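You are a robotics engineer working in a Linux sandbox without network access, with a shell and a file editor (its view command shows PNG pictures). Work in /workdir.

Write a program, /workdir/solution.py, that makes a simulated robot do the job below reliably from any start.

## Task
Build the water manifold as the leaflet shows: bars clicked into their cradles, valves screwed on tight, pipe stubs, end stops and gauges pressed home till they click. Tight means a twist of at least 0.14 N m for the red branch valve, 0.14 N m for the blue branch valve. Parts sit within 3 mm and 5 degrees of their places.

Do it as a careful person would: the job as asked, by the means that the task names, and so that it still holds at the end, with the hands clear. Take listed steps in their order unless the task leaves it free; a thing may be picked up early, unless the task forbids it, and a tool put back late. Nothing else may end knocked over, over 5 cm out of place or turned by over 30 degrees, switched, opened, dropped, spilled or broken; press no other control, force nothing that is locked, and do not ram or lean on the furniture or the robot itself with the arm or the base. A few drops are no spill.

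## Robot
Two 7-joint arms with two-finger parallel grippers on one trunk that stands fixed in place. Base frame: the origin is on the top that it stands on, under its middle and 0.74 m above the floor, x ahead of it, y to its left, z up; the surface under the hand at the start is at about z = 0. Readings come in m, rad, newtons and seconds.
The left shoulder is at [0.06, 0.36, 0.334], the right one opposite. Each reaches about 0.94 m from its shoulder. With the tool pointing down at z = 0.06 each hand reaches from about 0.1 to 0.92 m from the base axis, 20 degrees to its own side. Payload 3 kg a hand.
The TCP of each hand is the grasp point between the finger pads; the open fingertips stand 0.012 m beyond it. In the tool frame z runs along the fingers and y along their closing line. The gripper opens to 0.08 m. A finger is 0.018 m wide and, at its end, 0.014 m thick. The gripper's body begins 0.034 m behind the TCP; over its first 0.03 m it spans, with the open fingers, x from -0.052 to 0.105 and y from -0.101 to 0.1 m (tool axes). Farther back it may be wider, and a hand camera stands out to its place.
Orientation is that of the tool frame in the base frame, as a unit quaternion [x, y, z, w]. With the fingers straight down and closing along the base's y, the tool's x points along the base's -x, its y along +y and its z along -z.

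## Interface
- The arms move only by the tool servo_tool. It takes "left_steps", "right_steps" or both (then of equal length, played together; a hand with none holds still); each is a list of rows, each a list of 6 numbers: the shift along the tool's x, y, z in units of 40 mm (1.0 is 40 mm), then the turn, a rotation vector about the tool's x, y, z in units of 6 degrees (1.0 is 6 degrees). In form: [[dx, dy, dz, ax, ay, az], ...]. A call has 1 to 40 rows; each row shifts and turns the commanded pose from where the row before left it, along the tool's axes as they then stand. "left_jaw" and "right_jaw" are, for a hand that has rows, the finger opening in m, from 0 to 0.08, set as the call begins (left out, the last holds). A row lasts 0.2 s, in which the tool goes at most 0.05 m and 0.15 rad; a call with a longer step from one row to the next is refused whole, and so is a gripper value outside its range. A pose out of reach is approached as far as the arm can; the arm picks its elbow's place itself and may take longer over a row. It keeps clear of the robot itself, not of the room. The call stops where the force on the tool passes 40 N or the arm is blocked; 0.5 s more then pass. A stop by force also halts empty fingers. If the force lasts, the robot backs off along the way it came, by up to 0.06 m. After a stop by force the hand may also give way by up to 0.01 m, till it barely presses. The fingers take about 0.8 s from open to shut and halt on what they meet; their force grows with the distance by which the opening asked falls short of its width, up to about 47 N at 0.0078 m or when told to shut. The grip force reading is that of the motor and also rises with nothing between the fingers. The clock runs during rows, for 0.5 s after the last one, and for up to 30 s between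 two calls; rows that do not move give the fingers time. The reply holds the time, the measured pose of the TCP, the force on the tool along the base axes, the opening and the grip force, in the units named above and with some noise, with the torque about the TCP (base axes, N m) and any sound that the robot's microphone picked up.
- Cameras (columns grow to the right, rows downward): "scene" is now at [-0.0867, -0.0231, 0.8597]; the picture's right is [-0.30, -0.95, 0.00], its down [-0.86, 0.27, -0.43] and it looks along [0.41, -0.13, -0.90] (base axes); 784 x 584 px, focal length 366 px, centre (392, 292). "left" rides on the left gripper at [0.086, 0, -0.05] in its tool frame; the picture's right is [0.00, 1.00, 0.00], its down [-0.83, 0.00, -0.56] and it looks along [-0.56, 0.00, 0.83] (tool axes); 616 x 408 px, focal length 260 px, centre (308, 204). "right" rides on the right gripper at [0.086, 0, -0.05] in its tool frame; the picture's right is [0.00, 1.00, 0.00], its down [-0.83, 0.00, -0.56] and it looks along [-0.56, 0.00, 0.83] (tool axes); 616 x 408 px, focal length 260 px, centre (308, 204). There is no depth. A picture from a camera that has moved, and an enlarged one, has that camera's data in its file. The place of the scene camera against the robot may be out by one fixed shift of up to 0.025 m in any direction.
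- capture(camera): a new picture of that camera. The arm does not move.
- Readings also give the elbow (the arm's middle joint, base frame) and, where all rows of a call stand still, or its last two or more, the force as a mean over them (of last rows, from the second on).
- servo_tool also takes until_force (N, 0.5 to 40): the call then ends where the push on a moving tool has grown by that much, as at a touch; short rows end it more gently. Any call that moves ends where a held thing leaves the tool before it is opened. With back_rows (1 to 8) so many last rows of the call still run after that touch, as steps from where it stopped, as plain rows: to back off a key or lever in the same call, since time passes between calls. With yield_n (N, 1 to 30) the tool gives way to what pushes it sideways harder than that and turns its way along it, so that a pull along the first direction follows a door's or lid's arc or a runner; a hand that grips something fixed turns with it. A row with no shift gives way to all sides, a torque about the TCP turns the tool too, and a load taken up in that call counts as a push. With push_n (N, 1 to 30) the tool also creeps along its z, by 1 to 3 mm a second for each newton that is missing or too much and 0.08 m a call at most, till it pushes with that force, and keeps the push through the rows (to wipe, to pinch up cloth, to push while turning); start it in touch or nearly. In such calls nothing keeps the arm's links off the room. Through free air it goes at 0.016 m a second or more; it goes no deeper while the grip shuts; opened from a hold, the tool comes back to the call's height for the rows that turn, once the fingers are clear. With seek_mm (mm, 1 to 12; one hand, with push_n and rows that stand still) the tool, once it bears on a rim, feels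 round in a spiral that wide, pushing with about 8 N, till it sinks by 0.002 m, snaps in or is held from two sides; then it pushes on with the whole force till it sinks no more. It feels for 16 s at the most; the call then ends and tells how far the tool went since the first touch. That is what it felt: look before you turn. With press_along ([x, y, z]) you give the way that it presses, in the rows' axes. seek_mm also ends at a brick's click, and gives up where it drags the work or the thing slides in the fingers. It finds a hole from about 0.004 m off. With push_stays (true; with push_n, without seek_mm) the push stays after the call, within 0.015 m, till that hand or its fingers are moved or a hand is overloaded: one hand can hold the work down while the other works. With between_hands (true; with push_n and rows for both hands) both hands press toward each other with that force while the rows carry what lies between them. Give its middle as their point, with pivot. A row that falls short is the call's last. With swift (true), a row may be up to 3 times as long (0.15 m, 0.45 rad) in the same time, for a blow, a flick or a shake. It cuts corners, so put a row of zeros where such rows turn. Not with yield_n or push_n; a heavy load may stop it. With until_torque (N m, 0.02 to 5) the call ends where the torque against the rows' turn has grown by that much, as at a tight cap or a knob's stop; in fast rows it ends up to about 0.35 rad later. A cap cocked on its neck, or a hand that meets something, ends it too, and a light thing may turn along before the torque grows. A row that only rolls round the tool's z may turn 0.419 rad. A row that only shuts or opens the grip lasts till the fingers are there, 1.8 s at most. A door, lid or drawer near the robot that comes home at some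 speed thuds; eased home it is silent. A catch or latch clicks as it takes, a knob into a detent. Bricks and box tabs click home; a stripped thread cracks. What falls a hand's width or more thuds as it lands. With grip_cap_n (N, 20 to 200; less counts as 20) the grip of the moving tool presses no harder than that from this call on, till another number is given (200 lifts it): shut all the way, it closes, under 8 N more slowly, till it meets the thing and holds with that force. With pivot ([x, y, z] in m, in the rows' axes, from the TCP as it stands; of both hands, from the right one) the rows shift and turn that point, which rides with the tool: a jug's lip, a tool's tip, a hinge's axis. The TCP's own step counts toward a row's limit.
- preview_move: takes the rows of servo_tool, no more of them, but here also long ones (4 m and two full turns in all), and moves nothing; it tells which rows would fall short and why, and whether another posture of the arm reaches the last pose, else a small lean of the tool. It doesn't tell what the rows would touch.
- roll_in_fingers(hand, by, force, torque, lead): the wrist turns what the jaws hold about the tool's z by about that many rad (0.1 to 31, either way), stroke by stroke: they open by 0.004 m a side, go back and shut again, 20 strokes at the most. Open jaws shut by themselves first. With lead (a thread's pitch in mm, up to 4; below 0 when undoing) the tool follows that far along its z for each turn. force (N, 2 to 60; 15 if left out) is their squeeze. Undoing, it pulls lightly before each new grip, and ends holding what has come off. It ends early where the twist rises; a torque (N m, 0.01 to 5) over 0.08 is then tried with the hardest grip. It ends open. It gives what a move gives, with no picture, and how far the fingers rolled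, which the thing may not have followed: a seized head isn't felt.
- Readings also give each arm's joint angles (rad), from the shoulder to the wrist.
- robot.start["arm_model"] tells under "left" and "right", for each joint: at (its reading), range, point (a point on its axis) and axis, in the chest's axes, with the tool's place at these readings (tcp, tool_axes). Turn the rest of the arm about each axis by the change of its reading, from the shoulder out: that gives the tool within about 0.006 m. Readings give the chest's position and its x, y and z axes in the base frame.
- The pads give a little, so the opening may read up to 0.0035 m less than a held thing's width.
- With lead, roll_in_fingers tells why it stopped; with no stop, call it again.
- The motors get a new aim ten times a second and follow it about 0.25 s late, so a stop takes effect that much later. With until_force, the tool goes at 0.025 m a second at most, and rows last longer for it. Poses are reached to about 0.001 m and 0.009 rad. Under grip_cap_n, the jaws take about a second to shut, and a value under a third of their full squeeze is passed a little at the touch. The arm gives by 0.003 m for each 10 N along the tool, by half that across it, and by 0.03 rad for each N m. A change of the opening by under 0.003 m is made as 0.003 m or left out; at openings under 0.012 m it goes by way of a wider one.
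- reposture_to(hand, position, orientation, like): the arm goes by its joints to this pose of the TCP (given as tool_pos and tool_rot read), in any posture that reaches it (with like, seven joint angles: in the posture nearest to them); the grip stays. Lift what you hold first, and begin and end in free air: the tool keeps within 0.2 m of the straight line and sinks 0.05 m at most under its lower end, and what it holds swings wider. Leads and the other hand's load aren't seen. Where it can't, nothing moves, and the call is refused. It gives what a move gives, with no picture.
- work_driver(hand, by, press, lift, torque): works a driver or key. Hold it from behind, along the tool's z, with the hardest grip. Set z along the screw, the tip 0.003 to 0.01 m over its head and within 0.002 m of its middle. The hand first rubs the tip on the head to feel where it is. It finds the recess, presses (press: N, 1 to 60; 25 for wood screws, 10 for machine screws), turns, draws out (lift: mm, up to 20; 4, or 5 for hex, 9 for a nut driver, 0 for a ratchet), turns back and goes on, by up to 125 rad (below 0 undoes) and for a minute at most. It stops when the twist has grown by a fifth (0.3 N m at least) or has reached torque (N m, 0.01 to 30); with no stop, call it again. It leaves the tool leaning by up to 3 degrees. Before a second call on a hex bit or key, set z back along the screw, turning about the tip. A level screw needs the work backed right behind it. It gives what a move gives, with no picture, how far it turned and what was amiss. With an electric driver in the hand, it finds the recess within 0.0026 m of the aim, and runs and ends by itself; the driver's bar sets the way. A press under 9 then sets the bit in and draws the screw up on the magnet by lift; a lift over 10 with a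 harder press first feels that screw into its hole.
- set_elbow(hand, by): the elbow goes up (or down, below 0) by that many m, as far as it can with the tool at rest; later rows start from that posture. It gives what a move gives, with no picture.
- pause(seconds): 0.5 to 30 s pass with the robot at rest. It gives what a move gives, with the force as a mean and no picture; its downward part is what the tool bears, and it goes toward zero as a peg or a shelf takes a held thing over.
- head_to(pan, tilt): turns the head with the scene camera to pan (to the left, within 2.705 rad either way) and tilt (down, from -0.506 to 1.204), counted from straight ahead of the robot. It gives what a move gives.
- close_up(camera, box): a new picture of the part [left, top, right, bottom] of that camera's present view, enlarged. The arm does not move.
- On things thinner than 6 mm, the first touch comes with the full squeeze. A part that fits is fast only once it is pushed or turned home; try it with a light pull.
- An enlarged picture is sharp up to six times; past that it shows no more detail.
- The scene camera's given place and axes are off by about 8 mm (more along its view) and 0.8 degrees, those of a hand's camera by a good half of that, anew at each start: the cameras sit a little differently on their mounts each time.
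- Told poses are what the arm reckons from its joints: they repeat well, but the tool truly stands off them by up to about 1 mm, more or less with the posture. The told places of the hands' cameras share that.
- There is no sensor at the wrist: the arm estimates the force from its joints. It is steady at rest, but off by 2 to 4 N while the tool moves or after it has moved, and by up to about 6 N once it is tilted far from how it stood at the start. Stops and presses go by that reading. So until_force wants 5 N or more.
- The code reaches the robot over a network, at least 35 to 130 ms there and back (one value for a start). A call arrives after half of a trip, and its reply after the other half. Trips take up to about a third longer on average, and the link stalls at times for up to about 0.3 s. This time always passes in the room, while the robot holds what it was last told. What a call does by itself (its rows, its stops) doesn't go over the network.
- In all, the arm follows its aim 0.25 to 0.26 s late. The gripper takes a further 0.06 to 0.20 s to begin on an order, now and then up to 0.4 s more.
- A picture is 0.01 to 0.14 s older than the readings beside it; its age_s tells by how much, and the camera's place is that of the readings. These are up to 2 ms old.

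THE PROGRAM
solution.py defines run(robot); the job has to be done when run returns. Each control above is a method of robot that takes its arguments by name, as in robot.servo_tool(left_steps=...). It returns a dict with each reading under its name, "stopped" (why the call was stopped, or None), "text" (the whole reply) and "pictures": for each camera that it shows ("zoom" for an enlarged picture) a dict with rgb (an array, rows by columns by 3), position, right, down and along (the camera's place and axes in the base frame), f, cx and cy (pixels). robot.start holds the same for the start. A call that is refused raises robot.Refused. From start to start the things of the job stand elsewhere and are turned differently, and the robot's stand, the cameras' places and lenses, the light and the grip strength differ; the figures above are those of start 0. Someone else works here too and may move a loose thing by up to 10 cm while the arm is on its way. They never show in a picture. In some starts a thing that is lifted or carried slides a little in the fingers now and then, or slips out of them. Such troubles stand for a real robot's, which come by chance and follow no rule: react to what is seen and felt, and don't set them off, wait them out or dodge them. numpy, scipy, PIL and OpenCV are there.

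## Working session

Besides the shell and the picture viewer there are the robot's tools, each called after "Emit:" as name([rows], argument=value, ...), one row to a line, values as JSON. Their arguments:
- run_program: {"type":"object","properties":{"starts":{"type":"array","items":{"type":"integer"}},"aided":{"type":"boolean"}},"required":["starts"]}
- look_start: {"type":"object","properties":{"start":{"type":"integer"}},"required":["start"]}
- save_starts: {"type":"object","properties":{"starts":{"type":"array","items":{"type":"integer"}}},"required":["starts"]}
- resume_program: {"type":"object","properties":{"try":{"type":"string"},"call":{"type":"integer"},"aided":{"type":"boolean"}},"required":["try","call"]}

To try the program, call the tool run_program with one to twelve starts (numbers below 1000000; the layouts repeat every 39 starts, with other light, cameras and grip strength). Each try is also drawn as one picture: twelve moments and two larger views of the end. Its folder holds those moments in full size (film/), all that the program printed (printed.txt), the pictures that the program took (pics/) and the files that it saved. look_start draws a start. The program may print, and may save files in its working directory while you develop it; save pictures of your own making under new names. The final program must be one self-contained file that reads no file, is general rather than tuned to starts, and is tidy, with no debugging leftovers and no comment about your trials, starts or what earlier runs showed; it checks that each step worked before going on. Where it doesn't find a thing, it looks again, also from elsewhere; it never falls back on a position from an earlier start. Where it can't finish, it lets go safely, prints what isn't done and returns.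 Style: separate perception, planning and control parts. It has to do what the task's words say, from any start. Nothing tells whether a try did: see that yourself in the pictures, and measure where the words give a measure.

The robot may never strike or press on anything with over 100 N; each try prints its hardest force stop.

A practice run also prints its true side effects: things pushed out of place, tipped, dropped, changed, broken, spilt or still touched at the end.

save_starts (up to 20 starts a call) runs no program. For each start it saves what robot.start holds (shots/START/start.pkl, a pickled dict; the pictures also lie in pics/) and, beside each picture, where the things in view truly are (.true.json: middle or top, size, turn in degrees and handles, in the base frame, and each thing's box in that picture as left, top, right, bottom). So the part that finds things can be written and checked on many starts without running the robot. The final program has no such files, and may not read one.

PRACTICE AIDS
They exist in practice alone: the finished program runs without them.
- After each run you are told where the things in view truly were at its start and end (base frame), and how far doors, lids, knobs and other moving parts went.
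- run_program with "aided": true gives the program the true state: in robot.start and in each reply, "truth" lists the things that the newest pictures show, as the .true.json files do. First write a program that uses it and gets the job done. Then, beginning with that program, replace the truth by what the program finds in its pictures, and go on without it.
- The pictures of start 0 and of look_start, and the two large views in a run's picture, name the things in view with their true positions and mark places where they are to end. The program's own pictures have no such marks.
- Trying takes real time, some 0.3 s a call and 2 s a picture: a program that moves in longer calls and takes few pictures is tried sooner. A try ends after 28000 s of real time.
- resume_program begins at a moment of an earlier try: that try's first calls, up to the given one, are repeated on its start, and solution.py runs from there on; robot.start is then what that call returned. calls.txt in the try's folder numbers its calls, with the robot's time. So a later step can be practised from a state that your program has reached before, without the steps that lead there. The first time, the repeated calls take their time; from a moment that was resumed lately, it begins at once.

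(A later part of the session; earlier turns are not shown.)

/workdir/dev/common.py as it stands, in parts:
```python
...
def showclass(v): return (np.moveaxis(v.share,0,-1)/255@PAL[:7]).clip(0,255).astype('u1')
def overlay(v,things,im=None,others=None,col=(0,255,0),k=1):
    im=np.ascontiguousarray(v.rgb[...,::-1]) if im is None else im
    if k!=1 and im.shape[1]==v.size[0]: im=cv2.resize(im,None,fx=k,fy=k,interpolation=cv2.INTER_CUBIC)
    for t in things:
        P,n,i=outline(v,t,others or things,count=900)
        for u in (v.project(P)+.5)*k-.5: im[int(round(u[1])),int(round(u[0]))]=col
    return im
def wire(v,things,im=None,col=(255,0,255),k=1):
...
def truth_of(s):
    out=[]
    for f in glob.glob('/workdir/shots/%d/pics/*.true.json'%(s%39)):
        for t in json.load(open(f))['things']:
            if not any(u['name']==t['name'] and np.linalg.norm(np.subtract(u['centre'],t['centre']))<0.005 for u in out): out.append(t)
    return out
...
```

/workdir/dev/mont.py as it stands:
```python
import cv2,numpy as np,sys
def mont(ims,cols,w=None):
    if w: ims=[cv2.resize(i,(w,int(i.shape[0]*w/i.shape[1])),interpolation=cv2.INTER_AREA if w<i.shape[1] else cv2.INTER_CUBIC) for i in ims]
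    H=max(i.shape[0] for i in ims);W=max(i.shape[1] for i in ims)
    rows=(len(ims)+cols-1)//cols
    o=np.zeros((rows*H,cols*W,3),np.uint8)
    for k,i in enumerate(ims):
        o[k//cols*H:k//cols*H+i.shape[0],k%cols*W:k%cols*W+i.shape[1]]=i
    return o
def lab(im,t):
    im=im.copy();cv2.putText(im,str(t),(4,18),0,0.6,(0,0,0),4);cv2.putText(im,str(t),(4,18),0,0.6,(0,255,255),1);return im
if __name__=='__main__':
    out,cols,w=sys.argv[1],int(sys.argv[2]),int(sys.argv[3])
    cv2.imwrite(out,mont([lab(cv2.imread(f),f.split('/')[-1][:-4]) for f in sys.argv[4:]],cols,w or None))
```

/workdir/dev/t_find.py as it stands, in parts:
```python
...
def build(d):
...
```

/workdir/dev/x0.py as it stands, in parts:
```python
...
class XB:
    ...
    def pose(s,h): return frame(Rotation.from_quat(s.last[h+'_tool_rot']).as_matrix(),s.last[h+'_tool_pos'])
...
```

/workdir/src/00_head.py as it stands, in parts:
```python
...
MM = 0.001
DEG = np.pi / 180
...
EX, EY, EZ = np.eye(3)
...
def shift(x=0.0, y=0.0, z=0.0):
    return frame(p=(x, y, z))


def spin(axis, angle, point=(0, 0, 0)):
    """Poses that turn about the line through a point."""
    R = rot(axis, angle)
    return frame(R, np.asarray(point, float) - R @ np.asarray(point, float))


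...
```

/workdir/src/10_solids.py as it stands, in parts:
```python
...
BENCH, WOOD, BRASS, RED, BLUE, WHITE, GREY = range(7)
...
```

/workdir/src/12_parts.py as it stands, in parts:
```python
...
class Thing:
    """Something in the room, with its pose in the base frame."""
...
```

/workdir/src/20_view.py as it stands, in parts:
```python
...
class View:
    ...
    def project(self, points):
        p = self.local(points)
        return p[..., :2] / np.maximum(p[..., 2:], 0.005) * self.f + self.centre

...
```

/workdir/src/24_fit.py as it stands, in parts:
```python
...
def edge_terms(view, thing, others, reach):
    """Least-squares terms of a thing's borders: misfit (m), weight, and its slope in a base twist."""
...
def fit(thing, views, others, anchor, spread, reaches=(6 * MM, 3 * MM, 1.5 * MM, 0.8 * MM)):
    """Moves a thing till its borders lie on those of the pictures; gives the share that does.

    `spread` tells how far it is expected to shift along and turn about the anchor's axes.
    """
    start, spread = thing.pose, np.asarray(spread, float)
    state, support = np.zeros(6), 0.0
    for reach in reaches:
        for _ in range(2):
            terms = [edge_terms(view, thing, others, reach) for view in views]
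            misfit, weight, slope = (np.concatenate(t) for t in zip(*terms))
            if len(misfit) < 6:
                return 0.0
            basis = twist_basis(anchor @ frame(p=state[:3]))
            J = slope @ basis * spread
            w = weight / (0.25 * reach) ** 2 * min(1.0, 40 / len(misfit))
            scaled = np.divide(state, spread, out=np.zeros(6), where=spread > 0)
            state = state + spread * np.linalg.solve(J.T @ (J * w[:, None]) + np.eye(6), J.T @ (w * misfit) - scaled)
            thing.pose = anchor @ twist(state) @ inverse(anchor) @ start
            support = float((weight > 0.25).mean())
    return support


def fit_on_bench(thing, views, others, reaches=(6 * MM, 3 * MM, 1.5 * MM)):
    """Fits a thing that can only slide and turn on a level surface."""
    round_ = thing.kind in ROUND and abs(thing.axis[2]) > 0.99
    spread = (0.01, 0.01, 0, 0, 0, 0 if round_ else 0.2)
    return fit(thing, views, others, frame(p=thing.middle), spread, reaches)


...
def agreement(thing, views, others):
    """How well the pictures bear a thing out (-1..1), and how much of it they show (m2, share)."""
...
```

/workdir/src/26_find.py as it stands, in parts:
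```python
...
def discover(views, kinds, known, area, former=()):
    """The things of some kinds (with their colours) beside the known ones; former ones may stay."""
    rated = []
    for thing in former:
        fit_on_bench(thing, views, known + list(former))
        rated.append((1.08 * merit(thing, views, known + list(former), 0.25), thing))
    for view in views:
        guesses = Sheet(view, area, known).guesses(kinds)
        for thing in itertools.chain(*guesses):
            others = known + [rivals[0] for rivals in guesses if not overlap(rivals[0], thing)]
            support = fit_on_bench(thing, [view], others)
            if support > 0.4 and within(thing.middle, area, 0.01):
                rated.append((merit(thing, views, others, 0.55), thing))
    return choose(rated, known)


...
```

View /workdir/v/m.png

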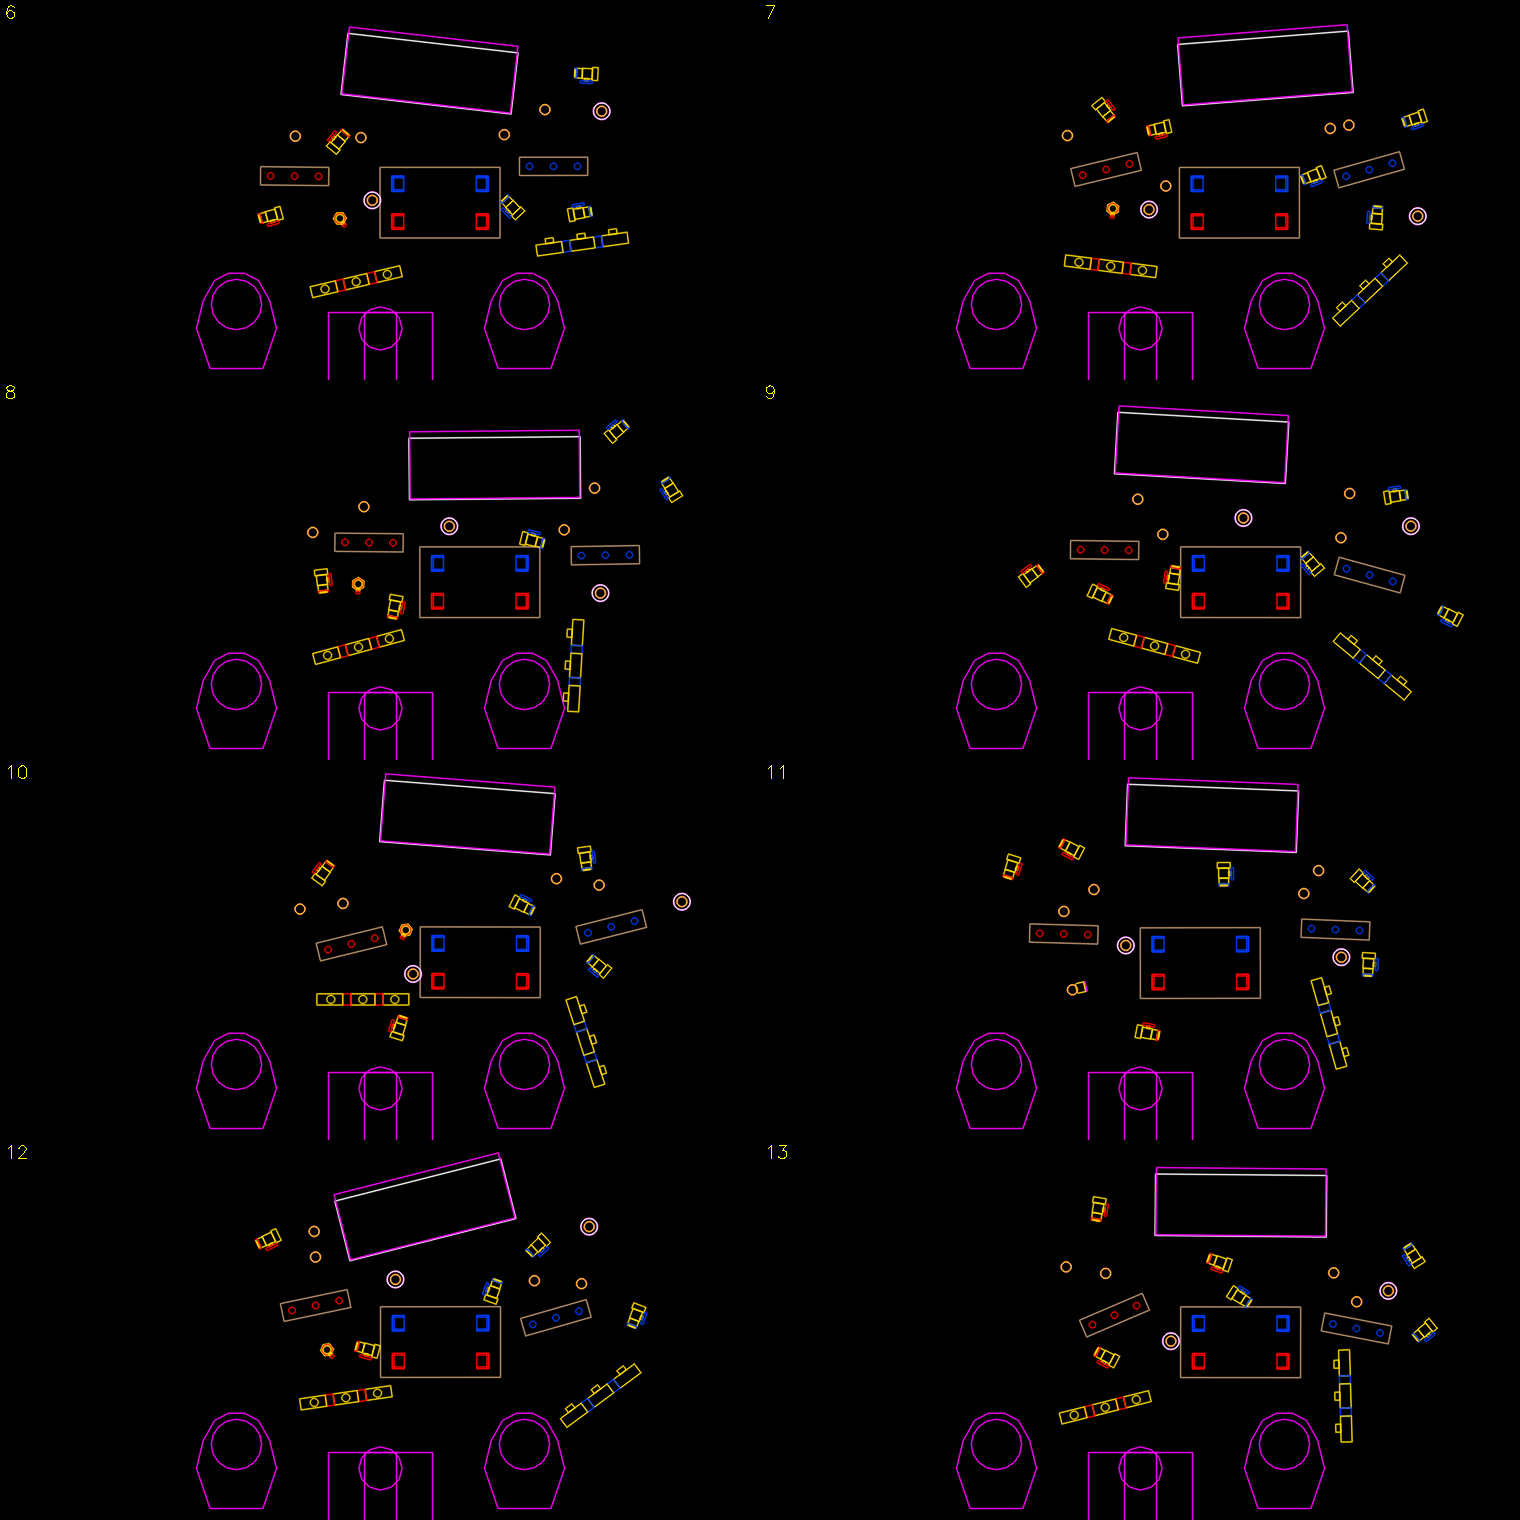

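```bash
cd /workdir && cat > dev/t_dbg.py <<'E'
from t_find import *
sc,W,N,D=build('runs/025_start11')
t=Thing('bar',RED,shift(.254,.151)@spin(EZ,-81*DEG));ims=[]
for v in W:
    a=agreement(t,[v],sc.things)
    if a[2]>0:
        u=Thing('bar',RED,t.pose.copy());print(np.round(a,3),fit_on_bench(u,[v],sc.things),u.pose[:3,3].round(3))
        ims+=[cv2.resize(wire(v,[t]),None,fx=.4,fy=.4),cv2.resize(showclass(v),None,fx=.4,fy=.4)]
cv2.imwrite('v/m.png',mont(ims,4))
E
python3 dev/t_dbg.py
```

```text
[0.676 0.012 1.   ] 0.4199395770392749 [0.253 0.153 0.   ]
[0.471 0.013 1.   ] 0.30303030303030304 [0.254 0.152 0.   ]
[0.861 0.019 1.   ] 0.38372093023255816 [0.253 0.152 0.   ]
[0.804 0.01  1.   ] 0.17522658610271905 [0.254 0.152 0.   ]
[0.564 0.017 0.816] 0.26515151515151514 [0.252 0.151 0.   ]
[0.165 0.014 0.698] 0.1574074074074074 [0.251 0.151 0.   ]
```

View /workdir/v/m.png

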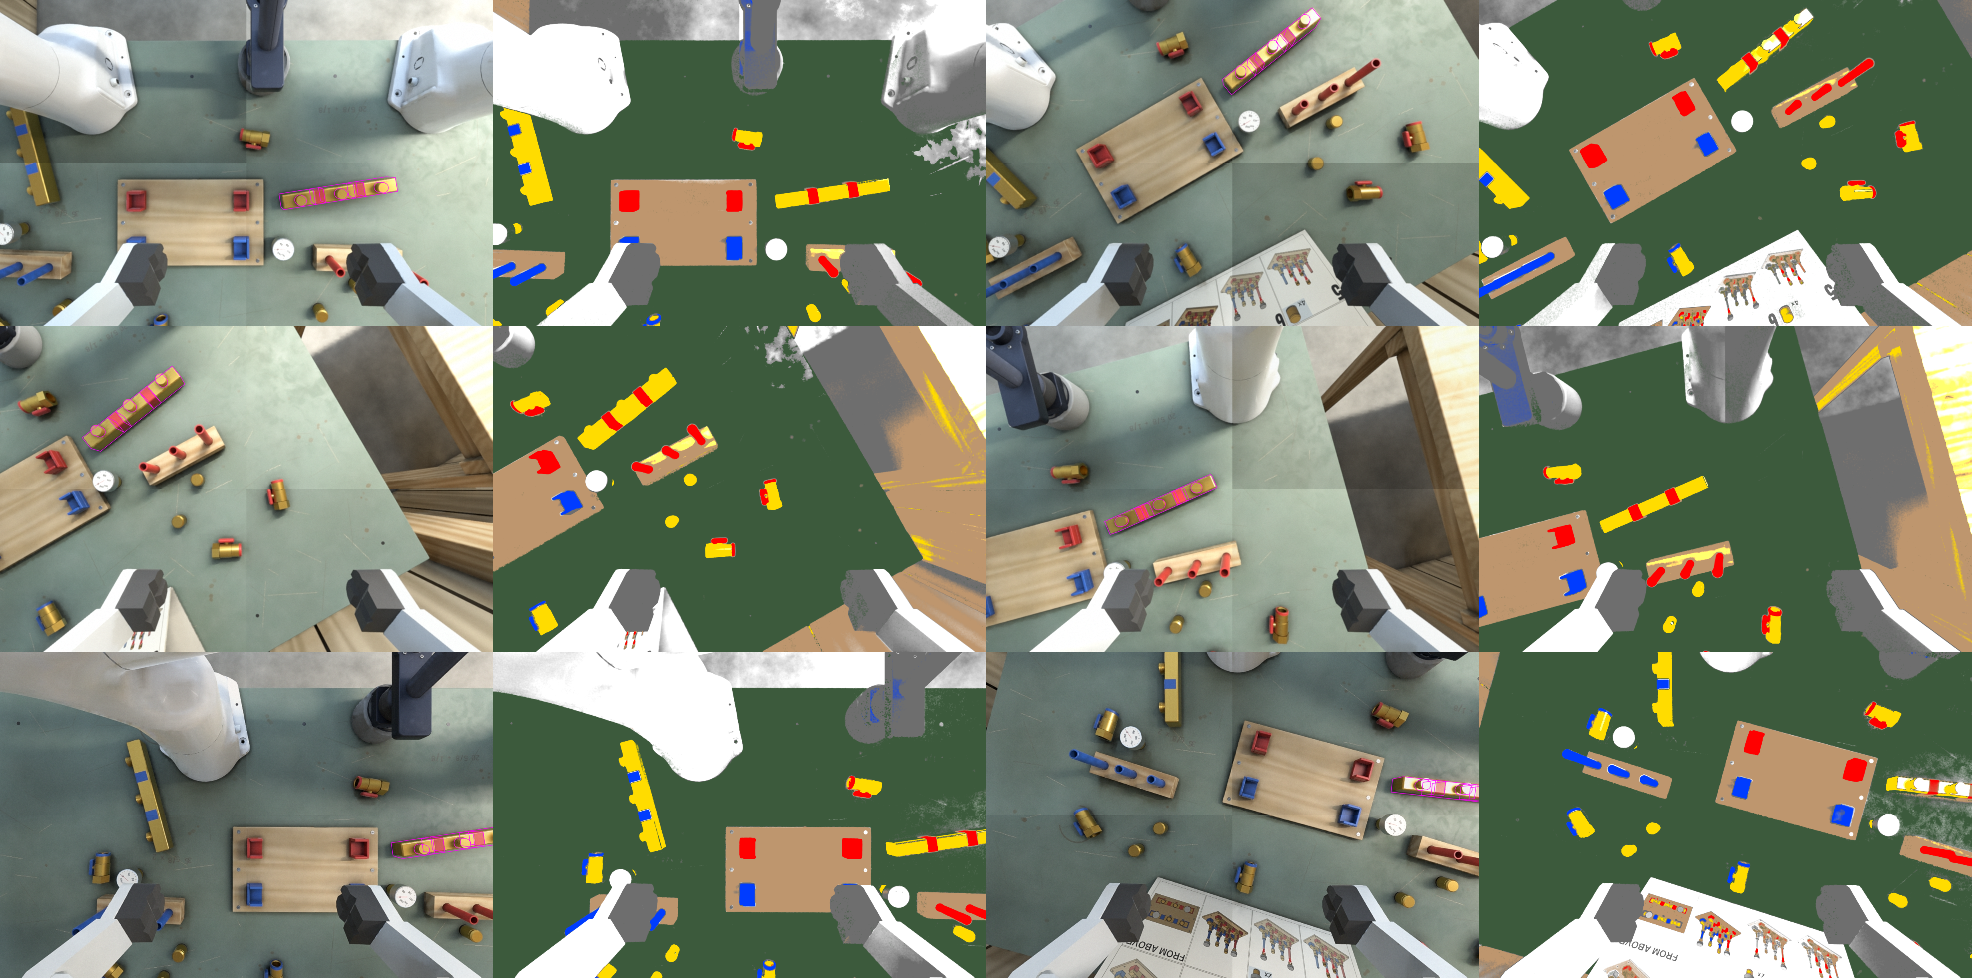

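```bash
cd /workdir && cat > dev/t_dbg.py <<'E'
from t_find import *
sc,W,N,D=build('runs/025_start11')
t=Thing('bar',RED,shift(.254,.151)@spin(EZ,-81*DEG));ims=[]
for v in W[:4:1]:
    u=Thing('bar',RED,t.pose.copy());s=fit_on_bench(u,[v],sc.things)
    m,w,_=edge_terms(v,u,sc.things,1.5*MM);print(s,np.percentile(m*1000,[10,25,50,75,90]).round(2))
    im=overlay(v,[u],k=3);c=(v.project(u.middle)*3).tolist()
    ims.append(cv2.getRectSubPix(im,(900,450),c))
cv2.imwrite('v/m.png',mont(ims,2))
E
python3 dev/t_dbg.py
```

```text
0.4199395770392749 [-2.18 -0.49  0.    0.01  0.3 ]
0.30303030303030304 [-2.65 -2.08 -0.31  0.    0.36]
0.38372093023255816 [-2.52 -1.86 -0.83 -0.14  0.11]
0.17522658610271905 [-2.5  -2.11 -0.88 -0.21  0.44]
```

View /workdir/v/m.png

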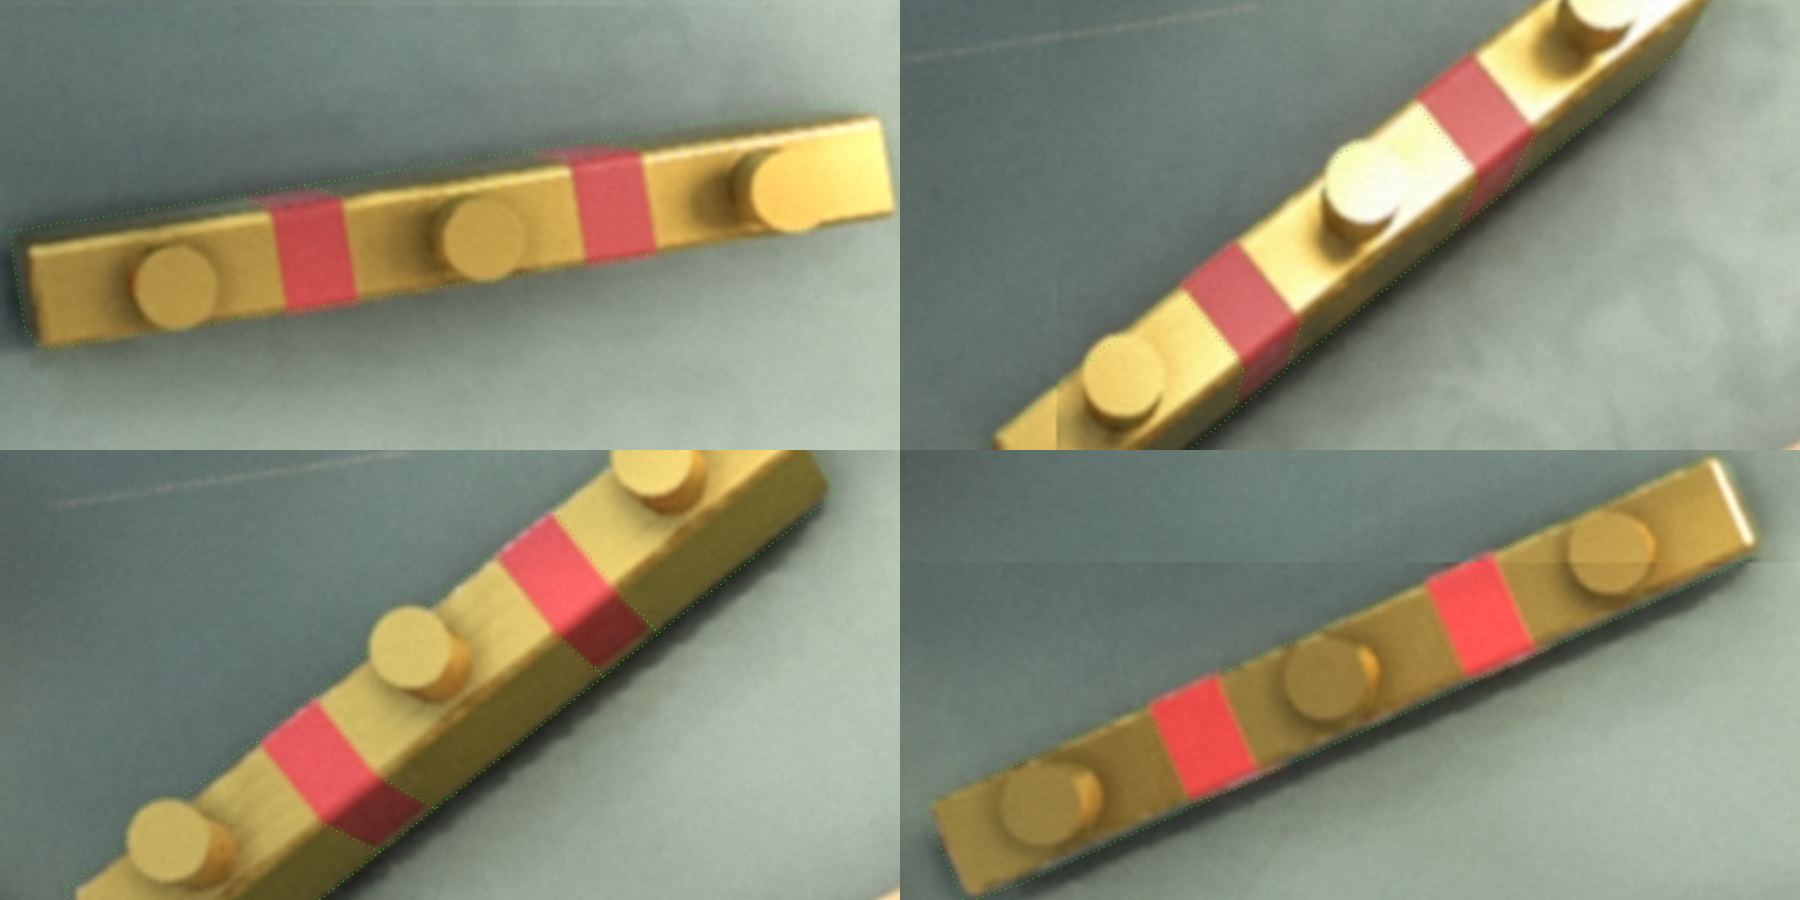

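```bash
cd /workdir && python3 - <<'E'
def sub(p,a,b,n=1):
    s=open(p).read();assert a in s,(p,a);open(p,'w').write(s.replace(a,b,n))
sub('src/24_fit.py','(weight > 0.25).mean()','(weight > 0.03).mean()')
sub('src/26_find.py','if support > 0.4 and','if support > (0.5 if thing.kind == "gauge" else 0.25) and')
E
(python3 dev/t_find.py runs/025_start{6,7,8,9} > v/a.txt 2>&1) & (python3 dev/t_find.py runs/025_start{10,11,12,13} > v/b.txt 2>&1) ; wait; cat v/a.txt v/b.txt | cut -c1-70; python3 - <<'E'
import sys;sys.path.insert(0,'/workdir/dev')
from common import *
for s in range(39):
    T=truth_of(s);o=[]
    for t in T:
        if 'bar' in t['name']: o.append('%s(%.2f,%.2f y%d t%d)'%(t['name'][0],t['centre'][0],t['centre'][1],t['yaw'],t['tilt']))
    v=[t for t in T if 'valve' in t['name'] and (t['centre'][0]<0.2 or t['centre'][0]>0.66)]
    print(s,len(T),' '.join(o),'| v',' '.join('(%.2f,%.2f)'%tuple(t['centre'][:2]) for t in v))
E
```

```text
6 22 t 4.7 23.0 missing {} extra {} 0.91 0.87 0.83 0.80 0.78 0.91 0.89
7 22 t 4.3 24.5 missing {} extra {} 0.88 0.87 0.84 0.93 0.89 0.76 0.74
8 22 t 4.2 22.0 missing {} extra {} 0.84 0.87 0.75 0.82 0.75 0.92 0.92
9 22 t 4.0 26.9 missing {} extra {} 0.90 0.91 0.77 0.78 0.75 0.94 0.86
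10 22 t 4.1 24.2 missing {} extra {} 0.91 0.89 0.93 0.91 0.92 0.80 0.7
11 22 t 4.3 25.6 missing {} extra {} 0.87 0.87 0.79 0.79 0.81 0.92 0.9
12 22 t 4.3 25.5 missing {} extra {} 0.84 0.87 0.78 0.74 0.76 0.94 0.9
13 22 t 4.1 25.1 missing {} extra {} 0.94 0.92 0.95 0.95 0.83 0.69 0.6
0 16 h(0.15,0.17 y-107 t0) c(0.30,-0.48 y-72 t0) | v (0.14,-0.23)
1 16 h(0.20,0.10 y-70 t0) c(0.11,-0.48 y-173 t90) | v (0.69,0.06)
2 16 h(0.17,0.20 y-89 t0) c(0.19,-0.41 y73 t90) | v (0.16,-0.08) (0.18,0.37)
3 16 h(0.24,0.09 y-93 t0) c(0.14,-0.61 y131 t90) | v (0.07,-0.11)
4 16 c(0.15,-0.10 y93 t90) | v (0.19,0.09)
5 16 h(0.20,0.18 y-107 t0) c(0.20,-0.49 y12 t90) | v (0.19,-0.09)
6 16 h(0.12,0.06 y-77 t0) | v 
7 16 h(0.15,0.07 y-98 t0) c(0.10,-0.57 y133 t90) | v 
8 16 h(0.15,0.06 y-75 t0) c(0.11,-0.48 y177 t90) | v (0.70,-0.59)
9 16 h(0.16,-0.03 y-105 t0) | v 
10 16 h(0.22,0.04 y-90 t0) | v (0.15,-0.04)
11 16 h(0.25,0.15 y-81 t0) c(0.17,-0.48 y16 t90) | v (0.14,-0.02)
12 16 h(0.18,0.09 y-82 t0) | v 
13 16 h(0.15,0.09 y-76 t0) c(0.18,-0.51 y-178 t90) | v 
14 16 h(0.17,0.14 y-59 t0) c(0.18,-0.51 y73 t90) | v 
15 16 h(0.23,0.21 y-92 t0) | v 
16 16 h(0.15,0.08 y-94 t0) c(0.06,-0.53 y-139 t90) | v (0.04,-0.15) (0.11,-0.21)
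17 16 h(0.14,0.11 y-101 t0) c(0.20,-0.60 y40 t90) | v 
18 16 h(0.26,0.05 y-88 t0) c(0.08,-0.54 y24 t90) | v 
19 16 h(0.23,0.37 y-92 t0) c(0.22,-0.24 y-14 t90) | v (0.07,0.14)
20 16 h(0.19,0.07 y-93 t0) c(0.20,-0.51 y23 t90) | v 
21 16 h(0.17,0.59 y-59 t0) c(0.23,-0.06 y-98 t0) | v (0.14,0.17)
22 16 h(0.17,-0.05 y-93 t0) | v 
23 16 h(0.16,0.17 y-91 t0) c(0.11,-0.56 y166 t90) | v (0.20,-0.20)
24 16 h(0.15,0.01 y-123 t0) | v (0.17,-0.21)
25 16 h(0.12,0.01 y-100 t0) | v 
26 16 h(0.09,0.05 y-86 t0) | v 
27 16 h(0.20,0.08 y-73 t0) | v (0.17,-0.14)
28 16 h(0.20,0.08 y-75 t0) c(0.20,-0.53 y-170 t90) | v (0.11,-0.12)
29 16 h(0.19,0.06 y-109 t0) c(0.07,-0.57 y-143 t90) | v 
30 16 h(0.12,0.11 y-103 t0) | v (0.05,-0.10) (0.12,-0.21)
31 16 h(0.09,0.03 y-96 t0) | v 
32 16 h(0.18,0.05 y-99 t0) | v 
33 16 h(0.20,0.14 y-90 t0) | v (0.08,-0.08) (0.20,-0.26)
34 16 c(0.12,0.01 y105 t90) | v 
35 16 h(0.12,0.05 y-90 t0) | v (0.20,0.12) (0.12,-0.22)
36 16 h(0.14,0.07 y-67 t0) c(0.12,-0.52 y-16 t90) | v (0.18,0.23) (0.15,-0.14)
37 16 h(0.13,0.07 y-99 t0) | v (0.17,-0.12)
38 16 h(0.18,0.19 y-105 t0) c(0.19,-0.55 y59 t90) | v (0.20,-0.07)
```

```bash
cd /workdir && grep -h -o "heard[^|]*" runs/0[12]*/printed.txt | sort | uniq -c | sort -rn | head -8; grep -h -o "stopped[^|]*" runs/0[12]*/printed.txt | sed 's/[0-9.]\+/N/g' | sort | uniq -c | sort -rn | head -16; cat dev/e6.py dev/e5.py; tail -12 runs/023_start0/printed.txt | cut -c1-330
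```

```text
      4 heard: snap
      5 stopped in row N (left hand): the force on the tool changed by as much as was asked; the commanded pose now lies on the row's line,as far along as the tool got
      3 stopped: the jaws are shut,and hold nothing
      2 stopped: the twist at the wrist rose to the torque asked for
      2 stopped: the jaws are shut, and hold nothing
      2 stopped in row N (left hand): 's line,as far along as the tool got
      1 stopped: the grip shut on nothing
      1 stopped in row N (left hand): it sank and bears again,or is held from two sides; the commanded pose is now the measured one
def run(robot):
    b=X(robot,pickle.load(open('/workdir/shots/0/start.pkl','rb')));h='left'
    bar=Thing('bar',RED,shift(.2685,-.15,.02)@spin(EZ,np.pi/2));b.things+=[bar];b.valve.pose=shift(.2683,-.15,.048)
    del b.things[5]
    b.things+=[Thing('short stub',RED,shift(.388,.16,.005)),Thing('long stub',RED,shift(.374,.219,.005))]
    b.things+=[Thing('short stub',RED,shift(.2683,-.15,.086))]
    T=b.over(h,[D(0.476,0.183,0.018,y) for y in range(0,360,15)],lift=.1);b.glide(h,T,still=2,jaw=0.045);b.zoom(h)
    b.stay(h,jaw=0.0);b.txt(h,'grip stop')
    b.up(h,.2,still=3);b.txt(h,'up');b.zoom(h,2,(308,260))
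    T=b.over(h,D(0.2683,-0.150,0.19,-45));b.glide(h,T,still=3);b.txt(h,'over');b.zoom(h,2,(308,260))
    b.up(h,-.04,until_force=6);b.txt(h,'touch');b.zoom(h,2,(308,260))
    for n in(8,12,16,20,25,30):
        b.stay(h,8,push_n=n);b.txt(h,'push%d'%n)
        if 'heard' in b.reply: break
    b.zoom(h,2,(308,260))
    b.up(h,.004,still=3);b.txt(h,'pull')
    b.stay(h,jaw=0.045);b.up(h,.03);b.zoom(h,2,(308,260))
def run(robot):
    b=X(robot);h='left'
    b.park('right')
    T=b.over(h,[D(0.1505,0.171,0.018,-107.4+f,t) for f in(0,180) for t in(0,15,-15,30,-30)],lift=.08)
    b.glide(h,T,jaw=0.05,still=2)
    b.stay(h,jaw=0.0)
    bar=Thing('bar',RED,shift(.1505,.171)@spin(EZ,-107.4*DEG));hold=inverse(T)@bar.pose;L=Load(.028,bar,hold)
    b.up(h,.08,still=3)
    T=b.over(h,[shift(.269,-.15,.02)@spin(EZ,s*np.pi/2)@inverse(hold) for s in(1,-1)],load=L)
    b.glide(h,raised(T,.022),still=3)
    b.glide(h,raised(T,-.004),until_force=8);b.txt(h,'touch')
    down=(T[:3,:3].T@-EZ).tolist()
    b.stay(h,10,push_n=30,press_along=down);b.txt(h,'push')
    b.stay(h,jaw=0.05)
    b.up(h,.1)
    bar.pose=shift(.2685,-.15,.02)@spin(EZ,np.pi/2);b.things+=[bar];b.things.remove(b.valve)
    T=b.over(h,[D(0.2645,0.068,0.057,y) for y in(-90,0,90)]);b.glide(h,T,still=2,jaw=0.045);b.zoom(h)
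    b.stay(h,jaw=0.0);b.txt(h,'grip valve')
    b.up(h,.12,still=3);b.txt(h,'up');b.zoom(h)
    T=b.over(h,D(0.269,-0.15,0.125,-45));b.glide(h,T,still=3);b.txt(h,'over');b.zoom(h,2,(308,260))
    b.up(h,-.025,until_force=6);b.txt(h,'touch');b.zoom(h,2,(308,260))
    b.stay(h,5,push_n=10);b.txt(h,'push');b.zoom(h,2,(308,260))
    for k in range(3):
        b.call('roll_in_fingers',hand=h,by=6.28,force=20,torque=0.2,lead=1.5);b.txt(h,'roll');b.zoom(h,2,(308,260))
>> grip stop t: 259.7|pos: [0.4763,0.183,0.0178]|force: [-0.7,0.5,0.8]|mean force: [-0.63,0.45,0.8]|width: 0.0244|force: 46.7
>> up t: 263.1|pos: [0.4762,0.183,0.2185]|force: [0.1,0.4,-2.1]|mean force: [-0.09,0.32,-1.95]|width: 0.0244|force: 47.0
  station [ 0.83  0.11  0.35  2.16 -0.05  0.88  0.43] 0.27
  route 2 0.08 sim 5.7 dq 0.067
>> over t: 270.5|pos: [0.2678,-0.1501,0.1902]|force: [-0.7,0.2,-0.7]|mean force: [-0.62,0.06,-0.6]|width: 0.0241|force: 47.5
>> touch t: 272.9|pos: [0.2679,-0.1502,0.1556]|force: [0.1,1.0,0.7]|width: 0.0241|force: 46.3|stopped in row 3 (left hand): 's line,as far along as the tool got
>> push8 t: 275.2|pos: [0.2679,-0.1504,0.1555]|force: [0.9,2.2,6.4]|mean force: [-0.01,2.8,6.95]|width: 0.0241|force: 47.1
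>> push12 t: 277.4|pos: [0.268,-0.1505,0.1554]|force: [-0.2,4.0,10.9]|mean force: [-0.51,4.1,11.16]|width: 0.0241|force: 47.1
>> push16 t: 279.5|pos: [0.2681,-0.1506,0.1553]|force: [-0.6,5.7,15.3]|mean force: [-0.62,5.46,15.32]|width: 0.0241|force: 46.8
>> push20 t: 281.7|pos: [0.2682,-0.1505,0.1553]|force: [-1.5,4.9,19.3]|mean force: [-1.46,5.15,19.12]|width: 0.0241|force: 46.7
>> push25 t: 283.9|pos: [0.2681,-0.1504,0.1545]|force: [-1.6,8.8,25.2]|mean force: [-1.99,8.07,24.3]|width: 0.0241|force: 46.5|heard: snap
>> pull t: 285.3|pos: [0.268,-0.1502,0.1545]|force: [0.0,4.9,16.2]|mean force: [0.12,4.97,16.17]|width: 0.0241|force: 46.9
```

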